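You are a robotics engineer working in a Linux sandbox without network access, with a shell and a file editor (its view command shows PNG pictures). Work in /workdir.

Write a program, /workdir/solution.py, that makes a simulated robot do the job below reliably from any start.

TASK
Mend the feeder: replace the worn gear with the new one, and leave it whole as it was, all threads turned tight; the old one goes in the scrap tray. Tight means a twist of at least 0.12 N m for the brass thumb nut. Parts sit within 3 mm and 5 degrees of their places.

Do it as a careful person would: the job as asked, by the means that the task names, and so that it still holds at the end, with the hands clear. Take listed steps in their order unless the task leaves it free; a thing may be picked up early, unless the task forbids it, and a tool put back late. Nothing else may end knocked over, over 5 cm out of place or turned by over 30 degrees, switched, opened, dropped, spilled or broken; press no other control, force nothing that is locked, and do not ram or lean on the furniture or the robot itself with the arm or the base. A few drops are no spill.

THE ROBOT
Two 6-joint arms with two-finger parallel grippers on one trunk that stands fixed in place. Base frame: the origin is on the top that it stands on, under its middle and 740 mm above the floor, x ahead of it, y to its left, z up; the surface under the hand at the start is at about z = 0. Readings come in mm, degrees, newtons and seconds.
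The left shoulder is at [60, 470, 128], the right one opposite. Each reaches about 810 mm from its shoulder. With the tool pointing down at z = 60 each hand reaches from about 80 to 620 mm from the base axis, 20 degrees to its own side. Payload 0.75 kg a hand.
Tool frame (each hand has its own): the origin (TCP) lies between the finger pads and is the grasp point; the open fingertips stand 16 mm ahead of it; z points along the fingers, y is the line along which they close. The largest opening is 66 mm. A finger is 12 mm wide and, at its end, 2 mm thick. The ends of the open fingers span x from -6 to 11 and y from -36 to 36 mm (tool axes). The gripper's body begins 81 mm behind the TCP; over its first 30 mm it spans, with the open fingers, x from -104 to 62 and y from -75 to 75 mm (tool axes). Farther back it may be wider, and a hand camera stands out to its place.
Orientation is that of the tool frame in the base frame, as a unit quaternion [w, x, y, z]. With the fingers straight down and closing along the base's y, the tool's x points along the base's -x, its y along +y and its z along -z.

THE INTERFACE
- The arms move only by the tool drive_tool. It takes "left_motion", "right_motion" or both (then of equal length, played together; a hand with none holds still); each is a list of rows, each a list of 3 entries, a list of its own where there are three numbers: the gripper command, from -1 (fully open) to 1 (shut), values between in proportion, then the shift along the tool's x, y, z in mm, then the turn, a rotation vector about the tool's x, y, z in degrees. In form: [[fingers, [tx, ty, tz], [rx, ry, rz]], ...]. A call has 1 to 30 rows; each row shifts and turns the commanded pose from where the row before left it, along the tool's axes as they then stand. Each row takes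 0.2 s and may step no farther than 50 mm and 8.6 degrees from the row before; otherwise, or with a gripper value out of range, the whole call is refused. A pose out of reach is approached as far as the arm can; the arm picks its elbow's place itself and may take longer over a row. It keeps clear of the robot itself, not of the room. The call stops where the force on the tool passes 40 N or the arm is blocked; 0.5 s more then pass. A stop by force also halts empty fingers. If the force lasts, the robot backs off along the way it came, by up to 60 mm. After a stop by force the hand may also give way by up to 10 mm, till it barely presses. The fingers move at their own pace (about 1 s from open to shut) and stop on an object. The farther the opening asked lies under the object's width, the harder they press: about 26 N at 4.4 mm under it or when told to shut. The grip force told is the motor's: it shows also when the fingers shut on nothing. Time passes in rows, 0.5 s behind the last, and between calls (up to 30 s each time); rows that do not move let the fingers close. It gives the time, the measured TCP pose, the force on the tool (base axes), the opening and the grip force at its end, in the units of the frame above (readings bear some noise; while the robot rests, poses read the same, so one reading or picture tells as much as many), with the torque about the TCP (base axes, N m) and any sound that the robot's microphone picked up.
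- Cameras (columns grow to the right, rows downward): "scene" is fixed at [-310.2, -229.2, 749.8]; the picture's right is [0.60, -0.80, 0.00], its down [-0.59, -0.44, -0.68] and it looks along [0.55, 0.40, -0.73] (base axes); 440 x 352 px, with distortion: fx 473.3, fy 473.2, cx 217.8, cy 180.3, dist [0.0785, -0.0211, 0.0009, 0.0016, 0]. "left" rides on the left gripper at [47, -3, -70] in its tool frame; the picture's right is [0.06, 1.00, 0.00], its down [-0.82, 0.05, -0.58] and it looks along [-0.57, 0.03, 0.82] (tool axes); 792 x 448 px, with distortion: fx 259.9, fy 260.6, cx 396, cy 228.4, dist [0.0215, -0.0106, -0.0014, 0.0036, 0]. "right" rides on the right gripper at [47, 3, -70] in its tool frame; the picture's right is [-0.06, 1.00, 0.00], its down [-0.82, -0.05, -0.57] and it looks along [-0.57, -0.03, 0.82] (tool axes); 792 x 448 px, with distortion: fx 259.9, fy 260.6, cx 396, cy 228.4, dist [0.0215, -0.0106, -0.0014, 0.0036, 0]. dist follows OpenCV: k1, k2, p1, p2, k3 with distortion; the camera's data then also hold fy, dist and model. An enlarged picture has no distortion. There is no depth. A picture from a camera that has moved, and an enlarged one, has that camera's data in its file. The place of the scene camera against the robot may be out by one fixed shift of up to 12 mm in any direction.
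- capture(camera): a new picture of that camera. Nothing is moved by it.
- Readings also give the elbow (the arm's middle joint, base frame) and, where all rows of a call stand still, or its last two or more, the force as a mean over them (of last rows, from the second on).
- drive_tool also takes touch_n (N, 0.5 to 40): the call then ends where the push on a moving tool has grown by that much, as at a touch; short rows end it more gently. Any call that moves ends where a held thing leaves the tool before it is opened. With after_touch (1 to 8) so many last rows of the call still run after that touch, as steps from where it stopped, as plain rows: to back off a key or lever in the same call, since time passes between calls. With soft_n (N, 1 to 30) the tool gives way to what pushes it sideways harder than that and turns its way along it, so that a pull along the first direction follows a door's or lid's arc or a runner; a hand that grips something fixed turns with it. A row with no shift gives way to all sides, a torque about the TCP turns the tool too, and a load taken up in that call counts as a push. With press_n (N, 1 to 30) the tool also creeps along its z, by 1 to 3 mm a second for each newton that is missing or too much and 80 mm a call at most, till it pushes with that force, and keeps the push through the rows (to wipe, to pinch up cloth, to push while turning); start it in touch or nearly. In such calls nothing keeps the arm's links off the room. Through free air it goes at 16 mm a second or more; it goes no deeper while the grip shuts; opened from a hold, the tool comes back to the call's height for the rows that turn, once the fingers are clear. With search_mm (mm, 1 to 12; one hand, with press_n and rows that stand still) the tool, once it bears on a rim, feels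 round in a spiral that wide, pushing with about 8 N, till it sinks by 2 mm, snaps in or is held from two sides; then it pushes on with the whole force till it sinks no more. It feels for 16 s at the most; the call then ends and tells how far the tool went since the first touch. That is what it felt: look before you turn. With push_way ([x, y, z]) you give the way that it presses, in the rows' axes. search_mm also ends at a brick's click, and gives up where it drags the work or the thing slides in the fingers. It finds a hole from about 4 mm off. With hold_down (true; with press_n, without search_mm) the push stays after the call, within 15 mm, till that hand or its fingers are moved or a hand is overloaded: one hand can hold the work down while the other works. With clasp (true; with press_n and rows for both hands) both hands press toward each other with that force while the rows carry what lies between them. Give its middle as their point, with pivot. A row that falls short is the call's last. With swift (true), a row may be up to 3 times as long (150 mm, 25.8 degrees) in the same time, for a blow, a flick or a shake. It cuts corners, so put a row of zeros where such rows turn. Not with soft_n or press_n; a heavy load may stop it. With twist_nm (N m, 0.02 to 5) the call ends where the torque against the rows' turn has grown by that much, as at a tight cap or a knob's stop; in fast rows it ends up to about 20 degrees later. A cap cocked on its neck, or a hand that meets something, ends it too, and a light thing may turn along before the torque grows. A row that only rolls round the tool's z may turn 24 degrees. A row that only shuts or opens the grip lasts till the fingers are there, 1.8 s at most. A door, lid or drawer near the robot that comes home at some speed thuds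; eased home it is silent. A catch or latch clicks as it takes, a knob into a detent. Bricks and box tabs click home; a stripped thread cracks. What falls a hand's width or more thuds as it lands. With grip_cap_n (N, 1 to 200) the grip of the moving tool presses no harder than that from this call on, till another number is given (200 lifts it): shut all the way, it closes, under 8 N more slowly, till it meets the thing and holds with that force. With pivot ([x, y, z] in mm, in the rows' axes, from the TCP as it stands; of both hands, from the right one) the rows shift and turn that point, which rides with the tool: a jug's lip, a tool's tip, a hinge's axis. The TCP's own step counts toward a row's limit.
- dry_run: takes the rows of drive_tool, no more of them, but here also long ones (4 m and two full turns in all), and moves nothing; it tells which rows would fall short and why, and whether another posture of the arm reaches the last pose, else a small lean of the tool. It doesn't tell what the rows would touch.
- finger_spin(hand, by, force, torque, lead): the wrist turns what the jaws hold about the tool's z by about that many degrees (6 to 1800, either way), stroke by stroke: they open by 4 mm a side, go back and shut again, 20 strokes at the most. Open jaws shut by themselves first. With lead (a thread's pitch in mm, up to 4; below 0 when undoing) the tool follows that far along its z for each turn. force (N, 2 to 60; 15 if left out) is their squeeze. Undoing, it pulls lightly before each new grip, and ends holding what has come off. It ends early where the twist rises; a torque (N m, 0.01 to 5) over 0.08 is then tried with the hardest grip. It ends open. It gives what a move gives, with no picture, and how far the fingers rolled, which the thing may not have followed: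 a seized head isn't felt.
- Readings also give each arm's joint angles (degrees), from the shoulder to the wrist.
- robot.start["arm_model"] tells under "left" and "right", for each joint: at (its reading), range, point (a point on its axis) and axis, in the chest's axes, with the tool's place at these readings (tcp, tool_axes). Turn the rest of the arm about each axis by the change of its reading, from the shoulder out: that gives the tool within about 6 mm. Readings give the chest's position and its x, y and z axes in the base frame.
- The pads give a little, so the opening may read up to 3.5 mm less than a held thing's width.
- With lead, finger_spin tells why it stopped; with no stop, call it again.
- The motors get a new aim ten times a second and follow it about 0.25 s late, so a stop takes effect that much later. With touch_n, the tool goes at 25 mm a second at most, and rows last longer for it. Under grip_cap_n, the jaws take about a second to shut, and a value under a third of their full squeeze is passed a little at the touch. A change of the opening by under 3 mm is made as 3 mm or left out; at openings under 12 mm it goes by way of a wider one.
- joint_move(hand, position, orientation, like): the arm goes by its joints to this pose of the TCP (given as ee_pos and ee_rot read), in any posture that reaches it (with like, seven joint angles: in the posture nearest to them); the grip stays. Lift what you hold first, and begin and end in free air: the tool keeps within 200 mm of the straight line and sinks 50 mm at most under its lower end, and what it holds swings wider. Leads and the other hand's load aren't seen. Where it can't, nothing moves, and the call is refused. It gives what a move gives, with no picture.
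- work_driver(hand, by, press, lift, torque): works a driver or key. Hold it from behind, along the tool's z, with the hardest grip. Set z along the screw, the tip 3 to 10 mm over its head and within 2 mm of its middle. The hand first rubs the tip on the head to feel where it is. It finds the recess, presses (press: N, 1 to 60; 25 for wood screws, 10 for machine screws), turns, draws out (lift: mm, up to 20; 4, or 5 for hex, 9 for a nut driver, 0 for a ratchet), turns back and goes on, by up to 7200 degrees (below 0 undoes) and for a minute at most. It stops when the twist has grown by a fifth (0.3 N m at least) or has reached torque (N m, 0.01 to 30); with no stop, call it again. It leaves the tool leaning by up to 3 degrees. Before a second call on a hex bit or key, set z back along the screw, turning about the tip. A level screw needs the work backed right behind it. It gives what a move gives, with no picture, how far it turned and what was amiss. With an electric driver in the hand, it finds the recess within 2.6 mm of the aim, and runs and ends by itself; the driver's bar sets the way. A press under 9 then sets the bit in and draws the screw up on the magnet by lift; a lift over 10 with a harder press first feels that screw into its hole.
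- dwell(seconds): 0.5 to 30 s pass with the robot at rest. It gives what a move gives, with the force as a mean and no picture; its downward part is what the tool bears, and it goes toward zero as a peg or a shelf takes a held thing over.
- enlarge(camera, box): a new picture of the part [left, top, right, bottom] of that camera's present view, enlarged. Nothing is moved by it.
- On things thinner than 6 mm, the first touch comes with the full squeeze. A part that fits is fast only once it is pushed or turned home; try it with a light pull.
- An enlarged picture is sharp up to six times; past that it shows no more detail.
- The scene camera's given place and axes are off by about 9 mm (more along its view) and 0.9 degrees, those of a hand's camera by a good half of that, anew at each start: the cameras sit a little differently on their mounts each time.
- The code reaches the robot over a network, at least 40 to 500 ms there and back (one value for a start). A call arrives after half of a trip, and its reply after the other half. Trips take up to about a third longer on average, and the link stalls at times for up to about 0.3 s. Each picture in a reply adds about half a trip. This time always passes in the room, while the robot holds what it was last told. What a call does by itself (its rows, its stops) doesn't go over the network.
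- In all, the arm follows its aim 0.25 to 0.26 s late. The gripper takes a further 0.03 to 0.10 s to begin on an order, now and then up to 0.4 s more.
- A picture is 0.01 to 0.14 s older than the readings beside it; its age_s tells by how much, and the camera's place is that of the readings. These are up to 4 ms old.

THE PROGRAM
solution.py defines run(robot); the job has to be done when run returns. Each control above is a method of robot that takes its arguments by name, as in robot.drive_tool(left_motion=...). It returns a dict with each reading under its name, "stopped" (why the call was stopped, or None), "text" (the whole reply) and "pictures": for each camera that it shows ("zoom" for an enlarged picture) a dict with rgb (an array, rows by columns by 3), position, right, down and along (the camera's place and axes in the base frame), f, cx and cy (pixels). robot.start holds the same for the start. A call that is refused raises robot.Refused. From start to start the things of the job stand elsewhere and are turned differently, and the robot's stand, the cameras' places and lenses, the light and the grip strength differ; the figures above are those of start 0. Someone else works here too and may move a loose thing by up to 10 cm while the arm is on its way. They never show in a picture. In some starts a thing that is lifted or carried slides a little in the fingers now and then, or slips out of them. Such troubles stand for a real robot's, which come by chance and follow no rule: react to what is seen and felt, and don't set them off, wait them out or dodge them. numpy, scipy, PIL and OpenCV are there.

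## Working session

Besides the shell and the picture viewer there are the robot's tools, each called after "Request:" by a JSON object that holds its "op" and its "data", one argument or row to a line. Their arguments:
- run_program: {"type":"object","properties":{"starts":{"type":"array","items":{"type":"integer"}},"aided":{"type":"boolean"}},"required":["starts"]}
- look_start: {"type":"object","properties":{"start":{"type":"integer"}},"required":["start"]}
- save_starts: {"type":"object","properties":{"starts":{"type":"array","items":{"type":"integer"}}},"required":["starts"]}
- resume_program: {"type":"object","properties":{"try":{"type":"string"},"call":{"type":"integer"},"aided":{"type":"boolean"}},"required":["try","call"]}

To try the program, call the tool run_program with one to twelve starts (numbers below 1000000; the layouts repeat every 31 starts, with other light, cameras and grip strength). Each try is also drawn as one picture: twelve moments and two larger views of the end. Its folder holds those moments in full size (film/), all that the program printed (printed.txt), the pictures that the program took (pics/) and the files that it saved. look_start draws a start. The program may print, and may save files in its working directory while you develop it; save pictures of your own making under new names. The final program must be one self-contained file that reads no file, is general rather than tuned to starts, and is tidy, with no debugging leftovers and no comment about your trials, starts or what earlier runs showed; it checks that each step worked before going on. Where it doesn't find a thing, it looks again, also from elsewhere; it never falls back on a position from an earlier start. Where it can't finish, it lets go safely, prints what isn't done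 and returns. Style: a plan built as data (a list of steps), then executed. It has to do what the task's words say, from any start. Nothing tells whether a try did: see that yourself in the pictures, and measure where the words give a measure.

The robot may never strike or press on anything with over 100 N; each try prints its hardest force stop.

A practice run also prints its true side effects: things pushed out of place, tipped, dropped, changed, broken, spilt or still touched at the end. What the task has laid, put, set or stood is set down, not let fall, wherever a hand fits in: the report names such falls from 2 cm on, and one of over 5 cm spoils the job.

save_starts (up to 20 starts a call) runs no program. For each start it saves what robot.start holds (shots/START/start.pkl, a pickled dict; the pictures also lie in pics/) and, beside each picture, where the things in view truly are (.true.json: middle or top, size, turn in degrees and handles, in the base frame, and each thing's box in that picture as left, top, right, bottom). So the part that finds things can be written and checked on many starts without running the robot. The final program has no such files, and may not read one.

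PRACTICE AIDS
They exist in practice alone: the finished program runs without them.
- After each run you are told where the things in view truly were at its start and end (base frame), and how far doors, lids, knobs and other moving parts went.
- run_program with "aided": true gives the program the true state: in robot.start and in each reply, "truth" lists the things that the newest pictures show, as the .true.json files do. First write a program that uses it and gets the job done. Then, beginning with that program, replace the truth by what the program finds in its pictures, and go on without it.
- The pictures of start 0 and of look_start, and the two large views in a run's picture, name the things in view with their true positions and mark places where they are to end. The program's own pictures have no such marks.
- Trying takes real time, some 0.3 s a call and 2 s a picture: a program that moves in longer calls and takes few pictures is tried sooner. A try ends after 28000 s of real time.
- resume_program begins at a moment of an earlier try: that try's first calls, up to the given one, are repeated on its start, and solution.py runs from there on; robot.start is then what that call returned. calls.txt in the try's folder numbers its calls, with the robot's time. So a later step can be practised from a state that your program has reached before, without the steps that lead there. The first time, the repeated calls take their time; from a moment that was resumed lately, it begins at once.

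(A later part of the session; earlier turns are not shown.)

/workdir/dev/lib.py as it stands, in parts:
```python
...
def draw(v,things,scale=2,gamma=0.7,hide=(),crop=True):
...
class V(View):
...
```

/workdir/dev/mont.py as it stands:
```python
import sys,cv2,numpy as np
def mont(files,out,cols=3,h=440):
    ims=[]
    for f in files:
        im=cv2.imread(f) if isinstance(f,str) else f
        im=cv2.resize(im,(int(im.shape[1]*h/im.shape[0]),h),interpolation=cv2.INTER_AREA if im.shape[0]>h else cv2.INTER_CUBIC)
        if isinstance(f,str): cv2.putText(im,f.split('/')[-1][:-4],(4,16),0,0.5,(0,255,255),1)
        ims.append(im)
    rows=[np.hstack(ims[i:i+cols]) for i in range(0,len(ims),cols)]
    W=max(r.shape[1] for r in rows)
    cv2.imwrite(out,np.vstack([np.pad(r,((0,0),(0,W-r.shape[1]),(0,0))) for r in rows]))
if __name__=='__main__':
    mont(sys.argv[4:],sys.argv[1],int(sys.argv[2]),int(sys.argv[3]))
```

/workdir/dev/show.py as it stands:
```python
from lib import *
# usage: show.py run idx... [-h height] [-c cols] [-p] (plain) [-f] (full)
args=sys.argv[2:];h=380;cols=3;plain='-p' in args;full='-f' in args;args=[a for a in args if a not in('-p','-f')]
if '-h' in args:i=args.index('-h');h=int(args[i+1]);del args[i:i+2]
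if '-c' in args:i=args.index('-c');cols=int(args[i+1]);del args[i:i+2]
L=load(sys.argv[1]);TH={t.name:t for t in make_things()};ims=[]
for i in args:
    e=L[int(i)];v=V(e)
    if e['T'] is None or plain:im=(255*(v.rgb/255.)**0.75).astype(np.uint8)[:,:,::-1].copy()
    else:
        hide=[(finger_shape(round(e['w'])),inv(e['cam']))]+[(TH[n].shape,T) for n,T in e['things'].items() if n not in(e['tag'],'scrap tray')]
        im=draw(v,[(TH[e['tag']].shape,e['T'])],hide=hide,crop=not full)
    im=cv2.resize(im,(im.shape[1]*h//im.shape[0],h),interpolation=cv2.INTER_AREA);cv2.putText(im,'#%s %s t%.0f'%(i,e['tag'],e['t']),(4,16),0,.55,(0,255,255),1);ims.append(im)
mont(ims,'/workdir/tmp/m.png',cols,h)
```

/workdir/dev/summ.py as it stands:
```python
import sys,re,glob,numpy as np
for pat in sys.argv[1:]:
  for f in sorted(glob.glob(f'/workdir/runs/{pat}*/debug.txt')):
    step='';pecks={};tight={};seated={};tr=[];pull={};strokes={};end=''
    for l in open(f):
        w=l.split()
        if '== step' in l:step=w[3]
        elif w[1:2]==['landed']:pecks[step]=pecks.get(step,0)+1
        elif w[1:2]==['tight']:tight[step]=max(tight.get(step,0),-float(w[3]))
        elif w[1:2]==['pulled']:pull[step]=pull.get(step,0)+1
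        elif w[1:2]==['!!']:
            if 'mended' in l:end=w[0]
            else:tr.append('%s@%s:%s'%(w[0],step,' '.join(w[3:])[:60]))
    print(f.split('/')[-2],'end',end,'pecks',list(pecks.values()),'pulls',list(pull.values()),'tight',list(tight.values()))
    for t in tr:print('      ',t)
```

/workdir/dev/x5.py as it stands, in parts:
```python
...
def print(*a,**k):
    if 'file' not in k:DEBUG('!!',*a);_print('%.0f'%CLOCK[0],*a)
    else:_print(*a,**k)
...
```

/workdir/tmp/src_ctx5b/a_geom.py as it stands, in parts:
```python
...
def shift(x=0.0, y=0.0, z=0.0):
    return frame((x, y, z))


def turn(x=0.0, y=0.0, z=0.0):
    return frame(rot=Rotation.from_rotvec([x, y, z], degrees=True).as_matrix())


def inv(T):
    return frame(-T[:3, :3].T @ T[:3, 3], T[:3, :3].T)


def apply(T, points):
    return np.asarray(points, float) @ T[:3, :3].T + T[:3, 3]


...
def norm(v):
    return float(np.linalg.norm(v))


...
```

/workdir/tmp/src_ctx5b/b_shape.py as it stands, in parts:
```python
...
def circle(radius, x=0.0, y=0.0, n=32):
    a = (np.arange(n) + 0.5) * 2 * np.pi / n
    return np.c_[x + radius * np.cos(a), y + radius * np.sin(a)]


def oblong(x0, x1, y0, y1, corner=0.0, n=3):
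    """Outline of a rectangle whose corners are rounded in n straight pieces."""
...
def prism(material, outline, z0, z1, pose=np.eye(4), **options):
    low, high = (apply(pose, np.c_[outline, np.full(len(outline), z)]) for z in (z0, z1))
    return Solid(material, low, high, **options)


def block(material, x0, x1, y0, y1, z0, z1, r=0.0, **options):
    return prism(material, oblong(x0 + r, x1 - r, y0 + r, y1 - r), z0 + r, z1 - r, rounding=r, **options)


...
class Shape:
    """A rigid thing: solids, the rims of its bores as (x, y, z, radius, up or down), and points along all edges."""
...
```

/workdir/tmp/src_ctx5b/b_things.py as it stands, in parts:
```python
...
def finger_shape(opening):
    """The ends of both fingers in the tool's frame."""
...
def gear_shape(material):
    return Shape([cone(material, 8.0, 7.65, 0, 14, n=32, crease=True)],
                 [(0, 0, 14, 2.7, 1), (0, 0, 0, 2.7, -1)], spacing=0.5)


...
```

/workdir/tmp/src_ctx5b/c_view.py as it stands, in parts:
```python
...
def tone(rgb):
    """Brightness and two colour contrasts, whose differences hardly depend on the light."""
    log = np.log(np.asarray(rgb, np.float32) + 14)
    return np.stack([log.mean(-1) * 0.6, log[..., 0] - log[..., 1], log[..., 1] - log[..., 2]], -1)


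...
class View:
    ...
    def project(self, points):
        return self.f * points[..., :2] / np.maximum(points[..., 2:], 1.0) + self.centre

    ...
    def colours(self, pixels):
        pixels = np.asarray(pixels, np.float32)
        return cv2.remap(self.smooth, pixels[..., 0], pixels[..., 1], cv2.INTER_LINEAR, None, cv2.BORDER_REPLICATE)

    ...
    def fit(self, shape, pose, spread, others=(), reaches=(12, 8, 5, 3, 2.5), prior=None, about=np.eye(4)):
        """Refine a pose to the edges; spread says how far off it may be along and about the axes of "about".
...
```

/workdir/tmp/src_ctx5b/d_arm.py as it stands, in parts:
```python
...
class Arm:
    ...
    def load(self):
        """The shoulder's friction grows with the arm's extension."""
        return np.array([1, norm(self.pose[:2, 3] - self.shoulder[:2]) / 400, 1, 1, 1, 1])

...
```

View /workdir/tmp/m.png

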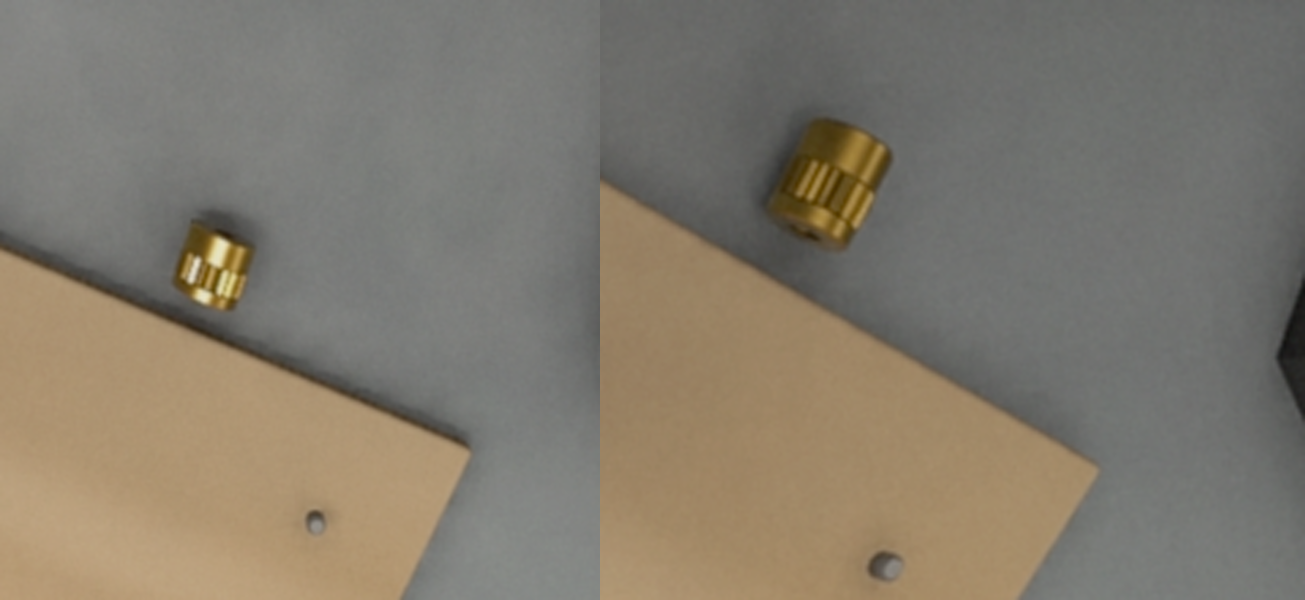

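```bash
cd /workdir; python3 dev/summ.py 028 029 030 031; grep -n -B14 -A6 "slipped" runs/0{28,29,30,31}*/debug.txt | cut -c1-190 | sed 's/runs\///; s/\/debug.txt//' | head -90
```

```text
028_start36 end 1174 pecks [1, 3, 2, 1, 1] pulls [1, 1, 1, 1] tight [0.27, 0.27]
028_start39 end 1286 pecks [1, 5, 1, 1, 1] pulls [1, 1, 1, 1] tight [0.29, 0.31]
029_start37 end 1059 pecks [2, 1, 2, 1, 1] pulls [1, 1, 1, 1] tight [0.26, 0.32]
029_start42 end 972 pecks [1, 1, 1, 1, 1] pulls [1, 1, 1, 1] tight [0.25, 0.29]
       426@7:there is no free place for the lever.
029_start49 end 1178 pecks [3, 1, 1, 1, 1] pulls [1, 1, 1, 1] tight [0.29, 0.29]
       402@6:there is no free place for the cover.
       656@10:the lever slipped out of the fingers.
       700@10:the lever is not to be seen.
029_start58 end  pecks [] pulls [] tight []
       81@1:the feeder is not to be seen.
       166@1:the feeder is not to be seen.
       251@1:the feeder is not to be seen.
       338@1:the feeder is not to be seen.
       426@1:the feeder is not to be seen.
       433@1:done from 1 survey ()
029_start60 end 994 pecks [1, 1, 1, 1, 1] pulls [1, 1, 1, 1] tight [0.28, 0.29]
       562@11:the cover is not to be seen.
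029_start61 end 960 pecks [1, 1, 1, 1, 1] pulls [1, 1, 1, 1] tight [0.3, 0.28]
030_start40 end 1336 pecks [2, 1, 1, 1, 1] pulls [1, 1, 1, 1] tight [0.29, 0.27]
030_start43 end  pecks [] pulls [1] tight []
030_start46 end 1545 pecks [1, 1, 3, 1, 1] pulls [1, 1, 1, 1] tight [0.32, 0.27]
030_start47 end 1217 pecks [1, 4, 1, 1, 1] pulls [1, 1, 1, 1] tight [0.29, 0.32]
       778@12:the first nut is not to be seen.
030_start48 end 1300 pecks [1, 1, 3, 1, 1] pulls [1, 1, 1, 1] tight [0.28, 0.34]
030_start50 end 1142 pecks [1, 6, 1, 1, 1] pulls [1, 1, 1, 1] tight [0.29, 0.3]
       674@10:the lever does not sit in its place.
030_start51 end 1272 pecks [1, 1, 1, 1, 1] pulls [1, 1, 1, 1] tight [0.33, 0.31]
031_start38 end 1038 pecks [1, 1, 1, 1, 1] pulls [1, 1, 1, 1] tight [0.24, 0.27]
       497@8:the worn gear is not to be seen.
031_start41 end 852 pecks [1, 1, 1, 1, 1] pulls [1, 1, 1, 1] tight [0.3, 0.3]
031_start44 end 1103 pecks [1, 1, 1, 1, 1] pulls [1, 1, 1, 1] tight [0.28, 0.29]
       468@7:the lever slipped out of the fingers.
031_start45 end 1150 pecks [1, 3, 1, 1, 1] pulls [1, 1, 1, 1] tight [0.31, 0.29]
031_start52 end 960 pecks [1, 1, 1, 1, 1] pulls [1, 1, 1, 1] tight [0.28, 0.22]
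031_start53 end 1375 pecks [1, 1, 1, 1, 1] pulls [1, 1, 1, 1] tight [0.29, 0.31]
       152@1:the scrap tray cannot be found.
031_start55 end 1473 pecks [1, 1, 2, 1, 1] pulls [1, 1, 1, 1] tight [0.23, 0.25]
       776@8:the worn gear is not to be seen.
031_start56 end 1031 pecks [1, 1, 1, 1, 1] pulls [1, 1, 1, 1] tight [0.27, 0.33]
031_start57 end  pecks [2, 11, 1] pulls [1, 1] tight []
       289@2:the first nut does not sit well in the fingers.
       290@2:the first nut slipped out of the fingers.
       411@2:the first nut cannot be found.
       529@2:the first nut cannot be found.
       1166@10:the lever does not go onto its peg.
       1259@12:the first nut is not to be seen.
       1390@12:the first nut cannot be found.
       1503@12:the first nut cannot be found.
       1623@12:the first nut cannot be found.
       1734@12:the first nut cannot be found.
       1742@12:done from 12 start_nut ('first nut',)
031_start89 end 1044 pecks [3, 1, 1, 1, 1] pulls [1, 1, 1, 1] tight [0.29, 0.29]
029_start49-225-629     lower [196.69  98.41  78.92] 12.90
029_start49-226-630     lower [196.7   98.4   78.74] 15.20
029_start49-227-630   feeder 0.00 0.90 [ 0.17 -0.5   0.14 -0.27  0.01  0.03] at [195.3  101.28   0.15] #104
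029_start49-228-630   in hand new gear 0.62 [-0.24  0.02  0.22  0.02 -1.47  0.  ] #105
029_start49-229-630   landed [-0.1   0.62 -0.28  0.84  0.18 -0.12] 15.20 
029_start49-230-636   feeder 0.00 0.95 [ 0.1   0.8  -1.1   0.05 -0.09 -0.08] at [196.06  99.46  -1.1 ] #106
029_start49-231-636   new gear 5 0.47 [-0.09 -0.63  0.67  0.28  0.22 -0.74] at [196.6   99.69  58.37] #107
029_start49-232-636   seated [-0.11  0.19  0.37  1.23  0.41 -0.13]
029_start49-233-638 == step 10 fit ('lever',) call 401
029_start49-234-642   lever 25 1.00 [-0.22  2.77  1.43  0.12 -0.09 -0.23] at [ 15.27 240.62   1.17] #108
029_start49-235-644   lever 6 0.97 [ 0.2  -0.05 -0.21  0.29 -0.17 -0.03] at [ 15.07 240.57   0.96] #109
029_start49-236-652   take lever [-0.47 -0.34  0.42 -0.12  0.16  0.28] 0.80
029_start49-237-656     TEXT stopped in row 1 (left hand): the held thing left the tool; the commanded pose is now the measured one
029_start49-238-656     STOPPED stopped in row 1 (left hand): the held thing left the tool; the commanded pose is now the measured one [ 15.89 240.53  41.44]
029_start49:239:656 !! Trouble: the lever slipped out of the fingers.
029_start49-240-664   overview #110
029_start49-241-667   overview #111
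029_start49-242-670   overview #112
029_start49-243-676   overview #113
029_start49-244-679   overview #114
029_start49-245-682   overview #115
--
031_start44-188-438   room 24.00 #89
031_start44-189-438   in hand cover 0.79 [-0.22 -0.12  0.67  0.11 -0.53 -0.16] #90
031_start44-190-442     lower [   1.21 -265.22   29.66] 4.10
031_start44-191-443     lower [   1.98 -267.26   26.47] 4.10
031_start44-192-444     lower [   2.44 -268.16   24.17] 16.10
031_start44-193-445     lower [   2.52 -268.16   24.03] 26.90
031_start44-194-445   down cover [   2.56 -270.93   -1.67]
031_start44-195-449   cover 5 0.91 [-0.03  0.71 -0.49 -0.17 -0.5  -0.19] at [   1.65 -270.86   -1.97] #91
031_start44-196-451 == step 7 set_aside ('lever',) call 325
031_start44-197-455   feeder 25 0.97 [ 0.58  0.26 -0.02  0.16 -0.09  0.17] at [140.03 -54.98  -0.02] #92
031_start44-198-457   feeder 0 0.97 [ 0.3  -0.09  0.09 -0.12  0.01 -0.19] at [139.58 -55.94   0.09] #93
031_start44-199-465   take lever [-0.36 -0.17  0.39  0.27 -0.14  0.25] -2.00
031_start44-200-468     TEXT stopped in row 7 (right hand): the held thing left the tool; the commanded pose is now the measured one
031_start44-201-468     STOPPED stopped in row 7 (right hand): the held thing left the tool; the commanded pose is now the measured one [163.41 -40.35 102.92]
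031_start44:202:468 !! Trouble: the lever slipped out of the fingers.
031_start44-203-474   feeder 25 0.90 [-0.67  0.41 -0.06  0.08  0.06  0.17] at [139.17 -54.78  -0.06] #94
031_start44-204-474   lever 12 0.97 [-0.4   0.23  0.49  0.1  -0.18 -0.81] at [162.62 -40.59  58.49] #95
031_start44-205-478   feeder 25 0.98 [ 0.3  -0.11 -0.19  0.09 -0.08  0.01] at [139.72 -55.51  -0.19] #96
031_start44-206-480   feeder 0 0.96 [ 0.52 -0.05  0.26 -0.19  0.01 -0.18] at [139.61 -56.14   0.26] #97
031_start44-207-485   take lever [ 0.39 -0.65 -0.23  0.4  -0.03 -0.17] -2.70
031_start44-208-490   in hand lever 0.90 [ 0.27  0.09  0.79  0.03 -0.19  0.09] #98
--
031_start57-89-277   grip [-0.03  0.29  1.33  0.02  0.15 -0.46] 23.10
031_start57-90-280     pull 0.00 -0.70
031_start57-91-281     pull 0.08 0.70
031_start57-92-282     pull 0.18 -1.60
031_start57-93-282     pull 1.27 -3.70
031_start57-94-283     pull 1.66 -5.10
031_start57-95-284     pull 5.00 -2.10
031_start57-96-284   feeder 0.00 0.97 [ 2.12 -0.69 -0.44 -0.29 -0.82 -0.38] at [137.45  43.66  -0.44] #52
031_start57-97-284   in hand first nut 0.88 [-0.55  0.04 -0.37 -0.13  0.12  0.  ] #53
031_start57-98-284   pulled [ -1.69   0.42  10.86  -0.21   1.79 -45.85] -2.10 
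031_start57-99-289   in hand first nut 0.13 [  4.08  -4.2    3.72   0.02 -10.32   0.02] #54
031_start57-100-289 !! Trouble: the first nut does not sit well in the fingers.
031_start57-101-290     TEXT stopped in row 1 (left hand): the held thing left the tool; the commanded pose is now the measured one
031_start57-102-290     STOPPED stopped in row 1 (left hand): the held thing left the tool; the commanded pose is now the measured one [123.64  69.92 143.91]
031_start57:103:290 !! Trouble: the first nut slipped out of the fingers.
031_start57-104-299   feeder 25 0.94 [-2.98  0.82  0.41  0.04  0.93 -0.03] at [138.35  35.81   0.43] #55
031_start57-105-299   first nut 12 0.15 [-1.46 -1.8   0.87 -0.05  0.01 -0.23] at [124.36  71.68  86.81] #56
031_start57-106-304   overview #57
031_start57-107-306   overview #58
031_start57-108-309   overview #59
031_start57-109-315   overview #60
```

```bash
cd /workdir; python3 - <<'E'
import pickle,numpy as np
s=pickle.load(open('shots/23/start.pkl','rb'))
for k,v in s['arm_model']['left'].items():print(k,v)
E
```

```text
at [52.13, 17.3, 0.0, 66.41, 0.07, 97.2, 51.81]
range [[-175.0, 175.0], [-104.0, 70.0], [0.0, 0.0], [2.0, 178.0], [-175.0, 175.0], [-105.0, 126.0], [-175.0, 175.0]]
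point [[60.0, 470.0, -48.0], [60.0, 470.0, 0.0], [60.0, 470.0, 0.0], [149.7, 354.7, 268.8], [271.7, 197.8, 290.7], [332.7, 119.3, 301.6], [331.6, 120.5, 196.9]]
axis [[0.0, 0.0, -1.0], [0.7894, 0.6139, 0.0], [0.0, 0.0, 0.0], [0.7894, 0.6139, 0.0], [-0.6102, 0.7847, -0.1095], [0.7895, 0.6137, -0.0013], [0.0108, -0.0118, 0.9999]]
slides [False, False, False, False, False, False, False]
tcp [330.6, 121.7, 101.9]
tool_axes [[-0.9999, 0.0049, 0.0101], [0.0051, 0.9999, 0.0117], [-0.01, 0.0118, -0.9999]]
```

```bash
cd /workdir; sed -n 103,150p runs/031_start57/debug.txt | cut -c1-160; cd dev; python3 show.py 031_start57 55 57 58 59 60 62 -f -p -c 2 -h 400
```

```text
290 !! Trouble: the first nut slipped out of the fingers.
299   feeder 25 0.94 [-2.98  0.82  0.41  0.04  0.93 -0.03] at [138.35  35.81   0.43] #55
299   first nut 12 0.15 [-1.46 -1.8   0.87 -0.05  0.01 -0.23] at [124.36  71.68  86.81] #56
304   overview #57
306   overview #58
309   overview #59
315   overview #60
317   overview #61
320   overview #62
320   sighting first nut 0.56 [209.32  29.32   1.18] -0.13
334   first nut 40 0.41 [-7.09  5.56 -6.34  0.02 -0.   -0.01] at [202.24  34.9   -2.34] #63
337   overview #64
340   overview #65
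342   overview #66
348   overview #67
351   overview #68
353   overview #69
353   sighting first nut 0.67 [197.53  26.07  -0.25] -0.95
366   first nut 40 0.31 [ 5.06  9.25 -2.28  0.04 -0.07 -5.26] at [202.74  35.23   1.72] #70
370   overview #71
372   overview #72
375   overview #73
380   overview #74
383   overview #75
385   overview #76
385   sighting first nut 1.00 [139.74  15.77   1.82] 0.04
385   sighting first nut 0.90 [121.21  59.55   0.05] -0.09
385   sighting first nut 0.56 [  89.93 -375.37    0.09] 0.18
398   first nut 40 0.00 [0. 0. 0. 0. 0. 0.] at [139.74  15.77   4.  ] #77
400   first nut 40 0.00 [ 0. -0.  0.  0.  0.  0.] at [121.21  59.55   4.  ] #78
411   first nut 40 0.20 [ 5.27 -0.69 -3.44 -0.07  0.01  0.21] at [  95.2  -376.05    0.56] #79
411 !! Trouble: the first nut cannot be found.
423   overview #80
425   overview #81
428   overview #82
434   overview #83
436   overview #84
439   overview #85
439   sighting first nut 0.68 [72.42 88.   -0.61] 0.04
439   sighting first nut 0.57 [103.71  37.7    0.23] -0.19
452   first nut 40 0.21 [ 17.06 -19.63  12.53  -0.09   0.08  -5.41] at [89.5  68.39 16.53] #86
455   first nut 40 0.00 [ 5.41  5.83 -5.06  0.    0.    0.  ] at [109.13  43.51  -1.06] #87
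460   overview #88
462   overview #89
465   overview #90
470   overview #91
473   overview #92
476   overview #93
```

View /workdir/tmp/m.png

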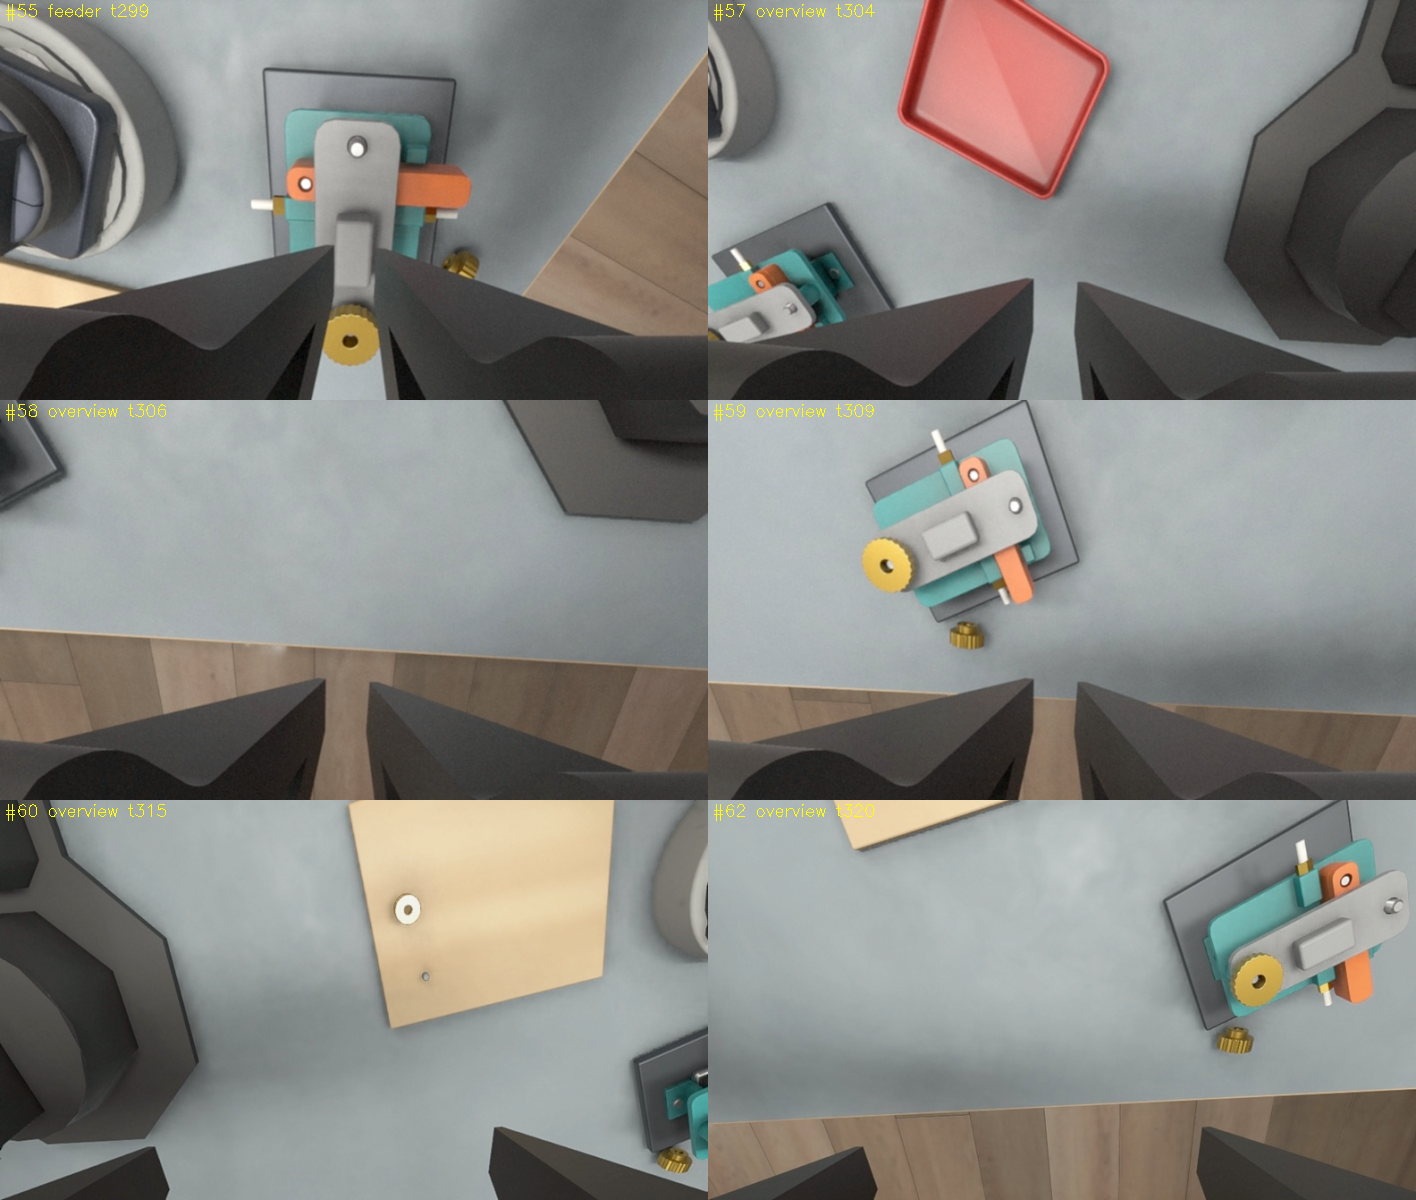

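```bash
cd /workdir/dev; cat > teeth.py <<'E'
from lib import *
def ribs(view,seen,heights):
    eye=inv(seen)[:3,3]
    a=np.arctan2(eye[1],eye[0])+np.radians(np.arange(-55,56,1.5))
    pts=np.array([np.c_[7.8*np.cos(a),7.8*np.sin(a),np.full(len(a),z)] for z in heights])
    light=tone(view.colours(view.project(apply(seen,pts))))[...,0].mean(0)
    return np.median(np.abs(light-cv2.blur(light[None],(11,1))[0]))
KNOB=Shape([prism("grey", oblong(-43, 43, -15, 15, 6.2, 2), 0, 6,weight=0), block("steel", -13, 13, -7, 7, 4, 18, 1.5,crease=True,foot=False)])
ims=[];ims2=[]
for f in sorted(glob.glob('/workdir/runs/0[23][0189]_*/log.pkl')):
    if f.split('/')[-2][:3] not in('028','029','030','031'):continue
    L=pickle.load(open(f,'rb'));out=[];out2=[]
    for i,e in enumerate(L):
        if e['T'] is None or e['held']:continue
        W=e['pose']@e['cam']@e['T']
        if e['tag']=='new gear' and W[2,3]<25:
            v=V(e);eye=inv(e['T'])[:3,3]
            a,b=ribs(v,e['T'],[3.5,4.25,5]),ribs(v,e['T'],[9,9.75,10.5])
            out.append('%d d%.0f a%.0f %.1f'%(i,norm(eye),np.degrees(np.arccos(eye[2]/norm(eye))),a/b))
            if len(out)==2:ims.append(draw(v,[(gear_shape('brass'),e['T'])],scale=1))
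        if e['tag']=='cover' and W[2,3]<25:
            v=V(e);h=[(finger_shape(round(e['w'])),inv(e['cam']))]
            s=v.fit(KNOB,e['T'],[.5,.5,.5,.3,.3,.3],h,(3,2.5))[1];s2=v.fit(KNOB,e['T']@shift(x=20),[.5,.5,.5,.3,.3,.3],h,(3,2.5))[1]
            out2.append('%.2f/%.2f'%(s,s2))
            if len(out2)==2:ims2.append(draw(v,[(KNOB,e['T'])],hide=h,scale=1))
    print(f.split('/')[-2],out,out2)
mont([cv2.resize(i,(200,200)) for i in ims[:21]+ims2[:14]],'/workdir/tmp/m.png',7,200)
E
python3 teeth.py
```

```text
028_start36 ['18 d217 a10 5.3', '83 d149 a14 4.5', '84 d111 a20 6.2'] ['0.63/0.08', '0.54/0.16', '0.61/0.07']
028_start39 ['12 d220 a18 0.9', '13 d224 a11 12.0', '83 d157 a18 5.0', '84 d122 a21 5.5'] ['0.67/0.19', '0.87/0.25', '0.77/0.17']
029_start37 ['12 d233 a11 6.1', '13 d182 a11 9.2', '77 d164 a17 4.9', '78 d121 a23 2.7'] ['0.89/0.13', '0.65/0.15', '0.89/0.11']
029_start42 ['12 d232 a10 6.6', '13 d181 a13 7.4', '82 d163 a17 4.8', '83 d124 a23 6.5'] ['0.77/0.36', '0.74/0.07', '0.65/0.16']
029_start49 ['12 d230 a10 12.4', '13 d184 a11 26.8', '89 d163 a15 6.4', '90 d123 a24 4.4'] ['0.70/0.32', '0.81/0.09', '0.62/0.11']
029_start58 [] []
029_start60 ['12 d238 a12 6.2', '13 d189 a13 8.0', '81 d175 a17 4.1', '82 d135 a22 5.5'] ['0.74/0.16', '0.49/0.16', '0.00/0.00', '0.99/0.11', '0.96/0.09', '0.68/0.08', '0.54/0.03']
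029_start61 ['13 d225 a8 10.1', '14 d178 a9 8.9', '79 d156 a14 5.2', '80 d120 a20 5.7'] ['0.90/0.18', '0.59/0.17', '0.86/0.20']
030_start40 ['12 d229 a14 1.8', '13 d234 a12 8.9', '14 d186 a11 10.0', '86 d165 a17 6.9', '87 d127 a22 8.0'] ['0.77/0.13', '0.45/0.07', '0.72/0.13']
030_start46 ['19 d218 a11 7.5', '20 d169 a10 10.2', '117 d153 a15 4.7', '118 d116 a20 7.7'] ['0.55/0.09', '0.82/0.19', '0.84/0.20']
030_start47 ['12 d237 a11 5.2', '13 d187 a11 13.5', '85 d169 a16 5.2', '86 d129 a21 5.9'] ['0.76/0.13', '0.82/0.17', '0.76/0.10']
030_start48 ['12 d226 a12 4.8', '13 d176 a11 8.7', '77 d157 a18 6.8', '78 d119 a22 5.9'] ['0.75/0.31', '0.84/0.15', '0.85/0.31']
030_start50 ['12 d227 a11 9.6', '13 d178 a10 13.7', '78 d157 a16 10.7', '79 d122 a21 8.3'] ['0.69/0.15', '0.76/0.11', '0.76/0.11']
030_start51 ['12 d219 a9 1.0', '13 d207 a9 5.2', '14 d163 a8 3.4', '78 d146 a12 7.1', '79 d104 a19 3.2'] ['0.68/0.16', '0.47/0.21', '0.68/0.17']
031_start38 ['12 d216 a21 1.4', '13 d219 a11 2.9', '14 d176 a10 9.9', '95 d156 a17 16.1', '96 d122 a21 9.1'] ['0.75/0.16', '0.72/0.26', '0.80/0.14']
031_start41 ['12 d235 a9 6.9', '13 d190 a10 9.2', '77 d167 a16 5.2', '78 d131 a21 3.8'] ['0.77/0.15', '0.77/0.16', '0.80/0.14']
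031_start44 ['12 d232 a10 8.7', '13 d183 a10 9.1', '109 d160 a15 12.4', '110 d125 a21 6.0'] ['0.46/0.22', '0.43/0.30', '0.42/0.19']
031_start45 ['12 d228 a14 9.0', '13 d178 a13 16.6', '77 d160 a18 14.7', '78 d121 a24 7.3'] ['0.65/0.19', '0.49/0.17', '0.74/0.18']
031_start52 ['12 d239 a11 3.4', '13 d181 a9 11.9', '77 d163 a15 6.2', '78 d125 a20 8.9'] ['0.83/0.19', '0.58/0.21', '0.76/0.19']
031_start53 ['45 d241 a12 3.5', '46 d193 a11 10.4', '147 d164 a17 7.5', '148 d126 a22 5.5'] ['0.97/0.11', '0.62/0.03', '0.84/0.13']
031_start55 ['20 d231 a11 2.2', '29 d278 a37 1.6', '36 d232 a11 10.3', '37 d181 a12 11.6', '147 d164 a17 6.2', '148 d127 a22 5.6'] ['0.66/0.10', '0.80/0.28', '0.55/0.14']
031_start56 ['12 d228 a11 7.2', '13 d178 a10 11.8', '85 d157 a15 5.7', '86 d120 a21 6.5'] ['0.66/0.14', '0.69/0.23', '0.58/0.20']
031_start57 ['26 d221 a13 8.5', '27 d175 a12 17.4', '163 d156 a18 10.4', '164 d117 a23 6.6'] ['0.64/0.07', '0.70/0.07', '0.72/0.05']
031_start89 ['12 d223 a11 8.8', '13 d170 a8 4.7', '83 d154 a12 12.0', '84 d109 a18 9.5'] ['0.62/0.19', '0.75/0.22', '0.68/0.12']
```

View /workdir/tmp/m.png

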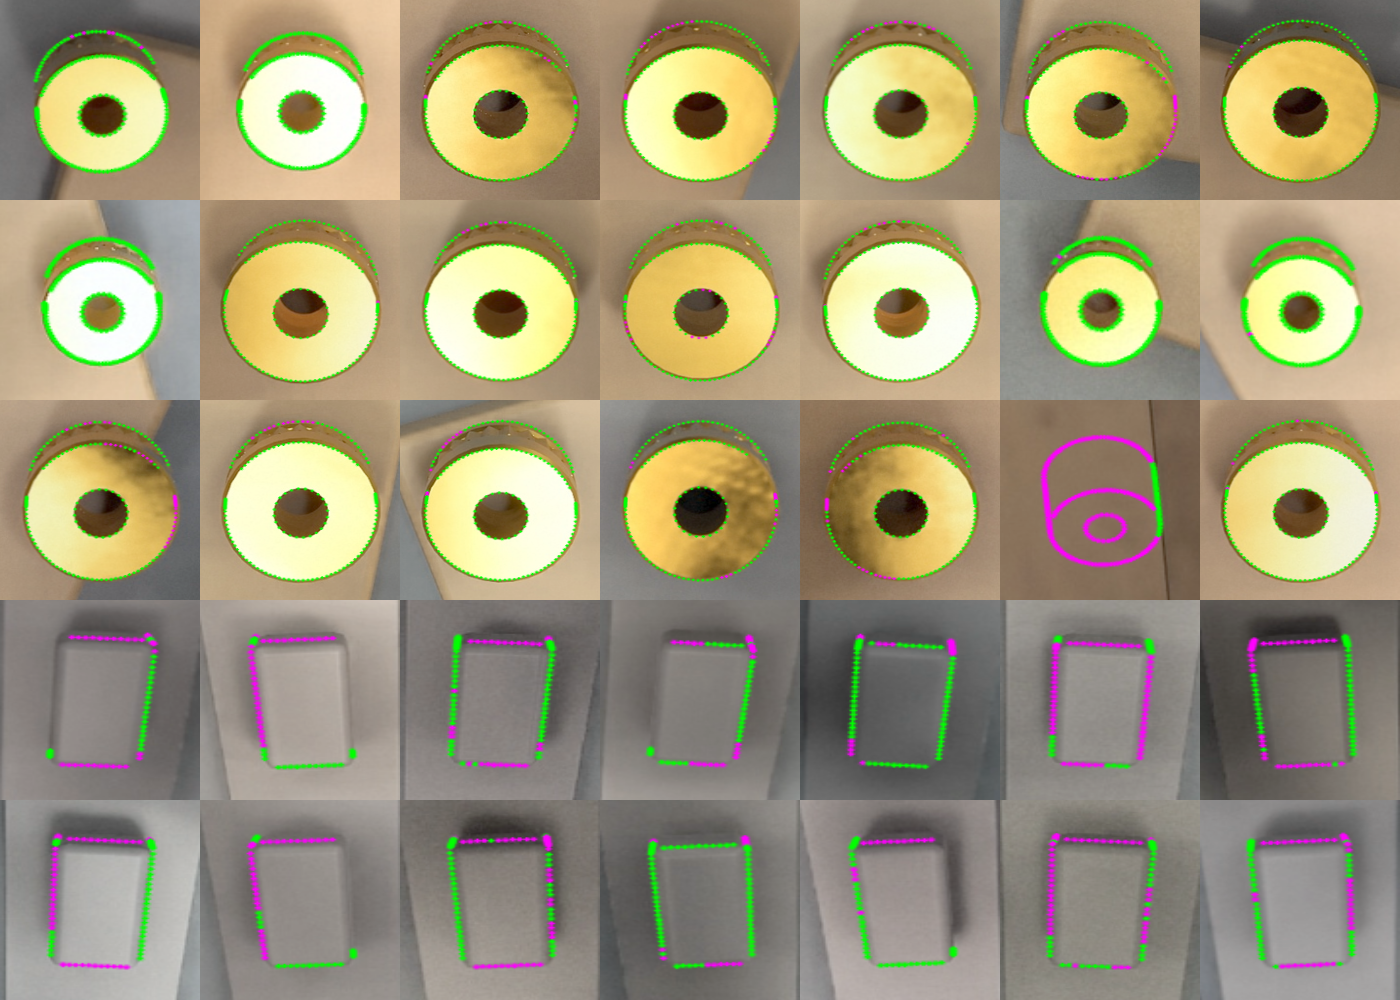

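```bash
cd /workdir/dev; cat > teeth.py <<'E'
from lib import *
def ripple(view,seen,lines):
    light=tone(view.colours(view.project(apply(seen,lines))))[...,0].mean(0)
    return np.abs(light-cv2.blur(light[None],(11,1))[0]).mean()
arc=circle(7.8,n=240)[np.arange(-37,37)]
ring=lambda hs:np.array([np.c_[arc,np.full(len(arc),z)] for z in hs])
cross=lambda xs,z:np.array([np.linspace((x,-11,z),(x,11,z),60) for x in xs])
G=[];C=[];C0=[]
for f in sorted(glob.glob('/workdir/runs/0[23][0189]_*/log.pkl')):
    if f.split('/')[-2][:3] not in('028','029','030','031'):continue
    L=pickle.load(open(f,'rb'))
    for i,e in enumerate(L):
        if e['T'] is None or e['held']:continue
        W=e['pose']@e['cam']@e['T']
        if e['tag']=='new gear' and W[2,3]<25:
            v=V(e);eye=inv(e['T'])[:3,3];T=e['T']@turn(z=np.degrees(np.arctan2(eye[1],eye[0])))
            if 140<norm(eye)<200:G.append(ripple(v,T,ring([3.5,4.25,5]))/ripple(v,T,ring([9,9.75,10.5])))
        if e['tag']=='cover' and W[2,3]<25:
            v=V(e);T=e['T']
            if norm(inv(T)[:3,3])>140:
                C.append(ripple(v,T,cross(range(-8,9,4),17))/ripple(v,T,cross([-25,-23,23,25],6)))
                C0.append(ripple(v,T,cross([-26,-24,22,24,26],6))/ripple(v,T,cross([-25,-23,23,25],6)))
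print(np.sort(G));print(np.sort(C));print(np.sort(C0))
E
python3 teeth.py
```

```text
[ 3.37  3.41  3.63  4.19  4.27  4.75  4.88  5.12  5.2   5.3   5.39  5.42  5.82  6.3   6.59  6.6   6.91  6.94  7.11  7.78  8.07  8.08  8.42  8.47  8.79  8.93  8.99  9.05  9.23  9.28  9.44  9.7   9.7
 10.2  10.62 11.17 11.22 12.27 12.76 13.3  14.87 15.21 15.59 21.48]
[ 7.89  8.02  8.37  9.4   9.79  9.88 10.08 10.66 11.3  11.9  12.21 12.41 13.03 13.14 13.63 13.76 13.77 13.94 14.49 15.26 16.93 17.46 18.34 20.77 21.6  26.84]
[0.68 0.72 0.73 0.81 0.82 0.86 0.91 0.91 0.92 0.92 0.94 0.97 0.97 0.99 1.01 1.02 1.04 1.05 1.07 1.08 1.08 1.09 1.11 1.11 1.22 1.33]
```

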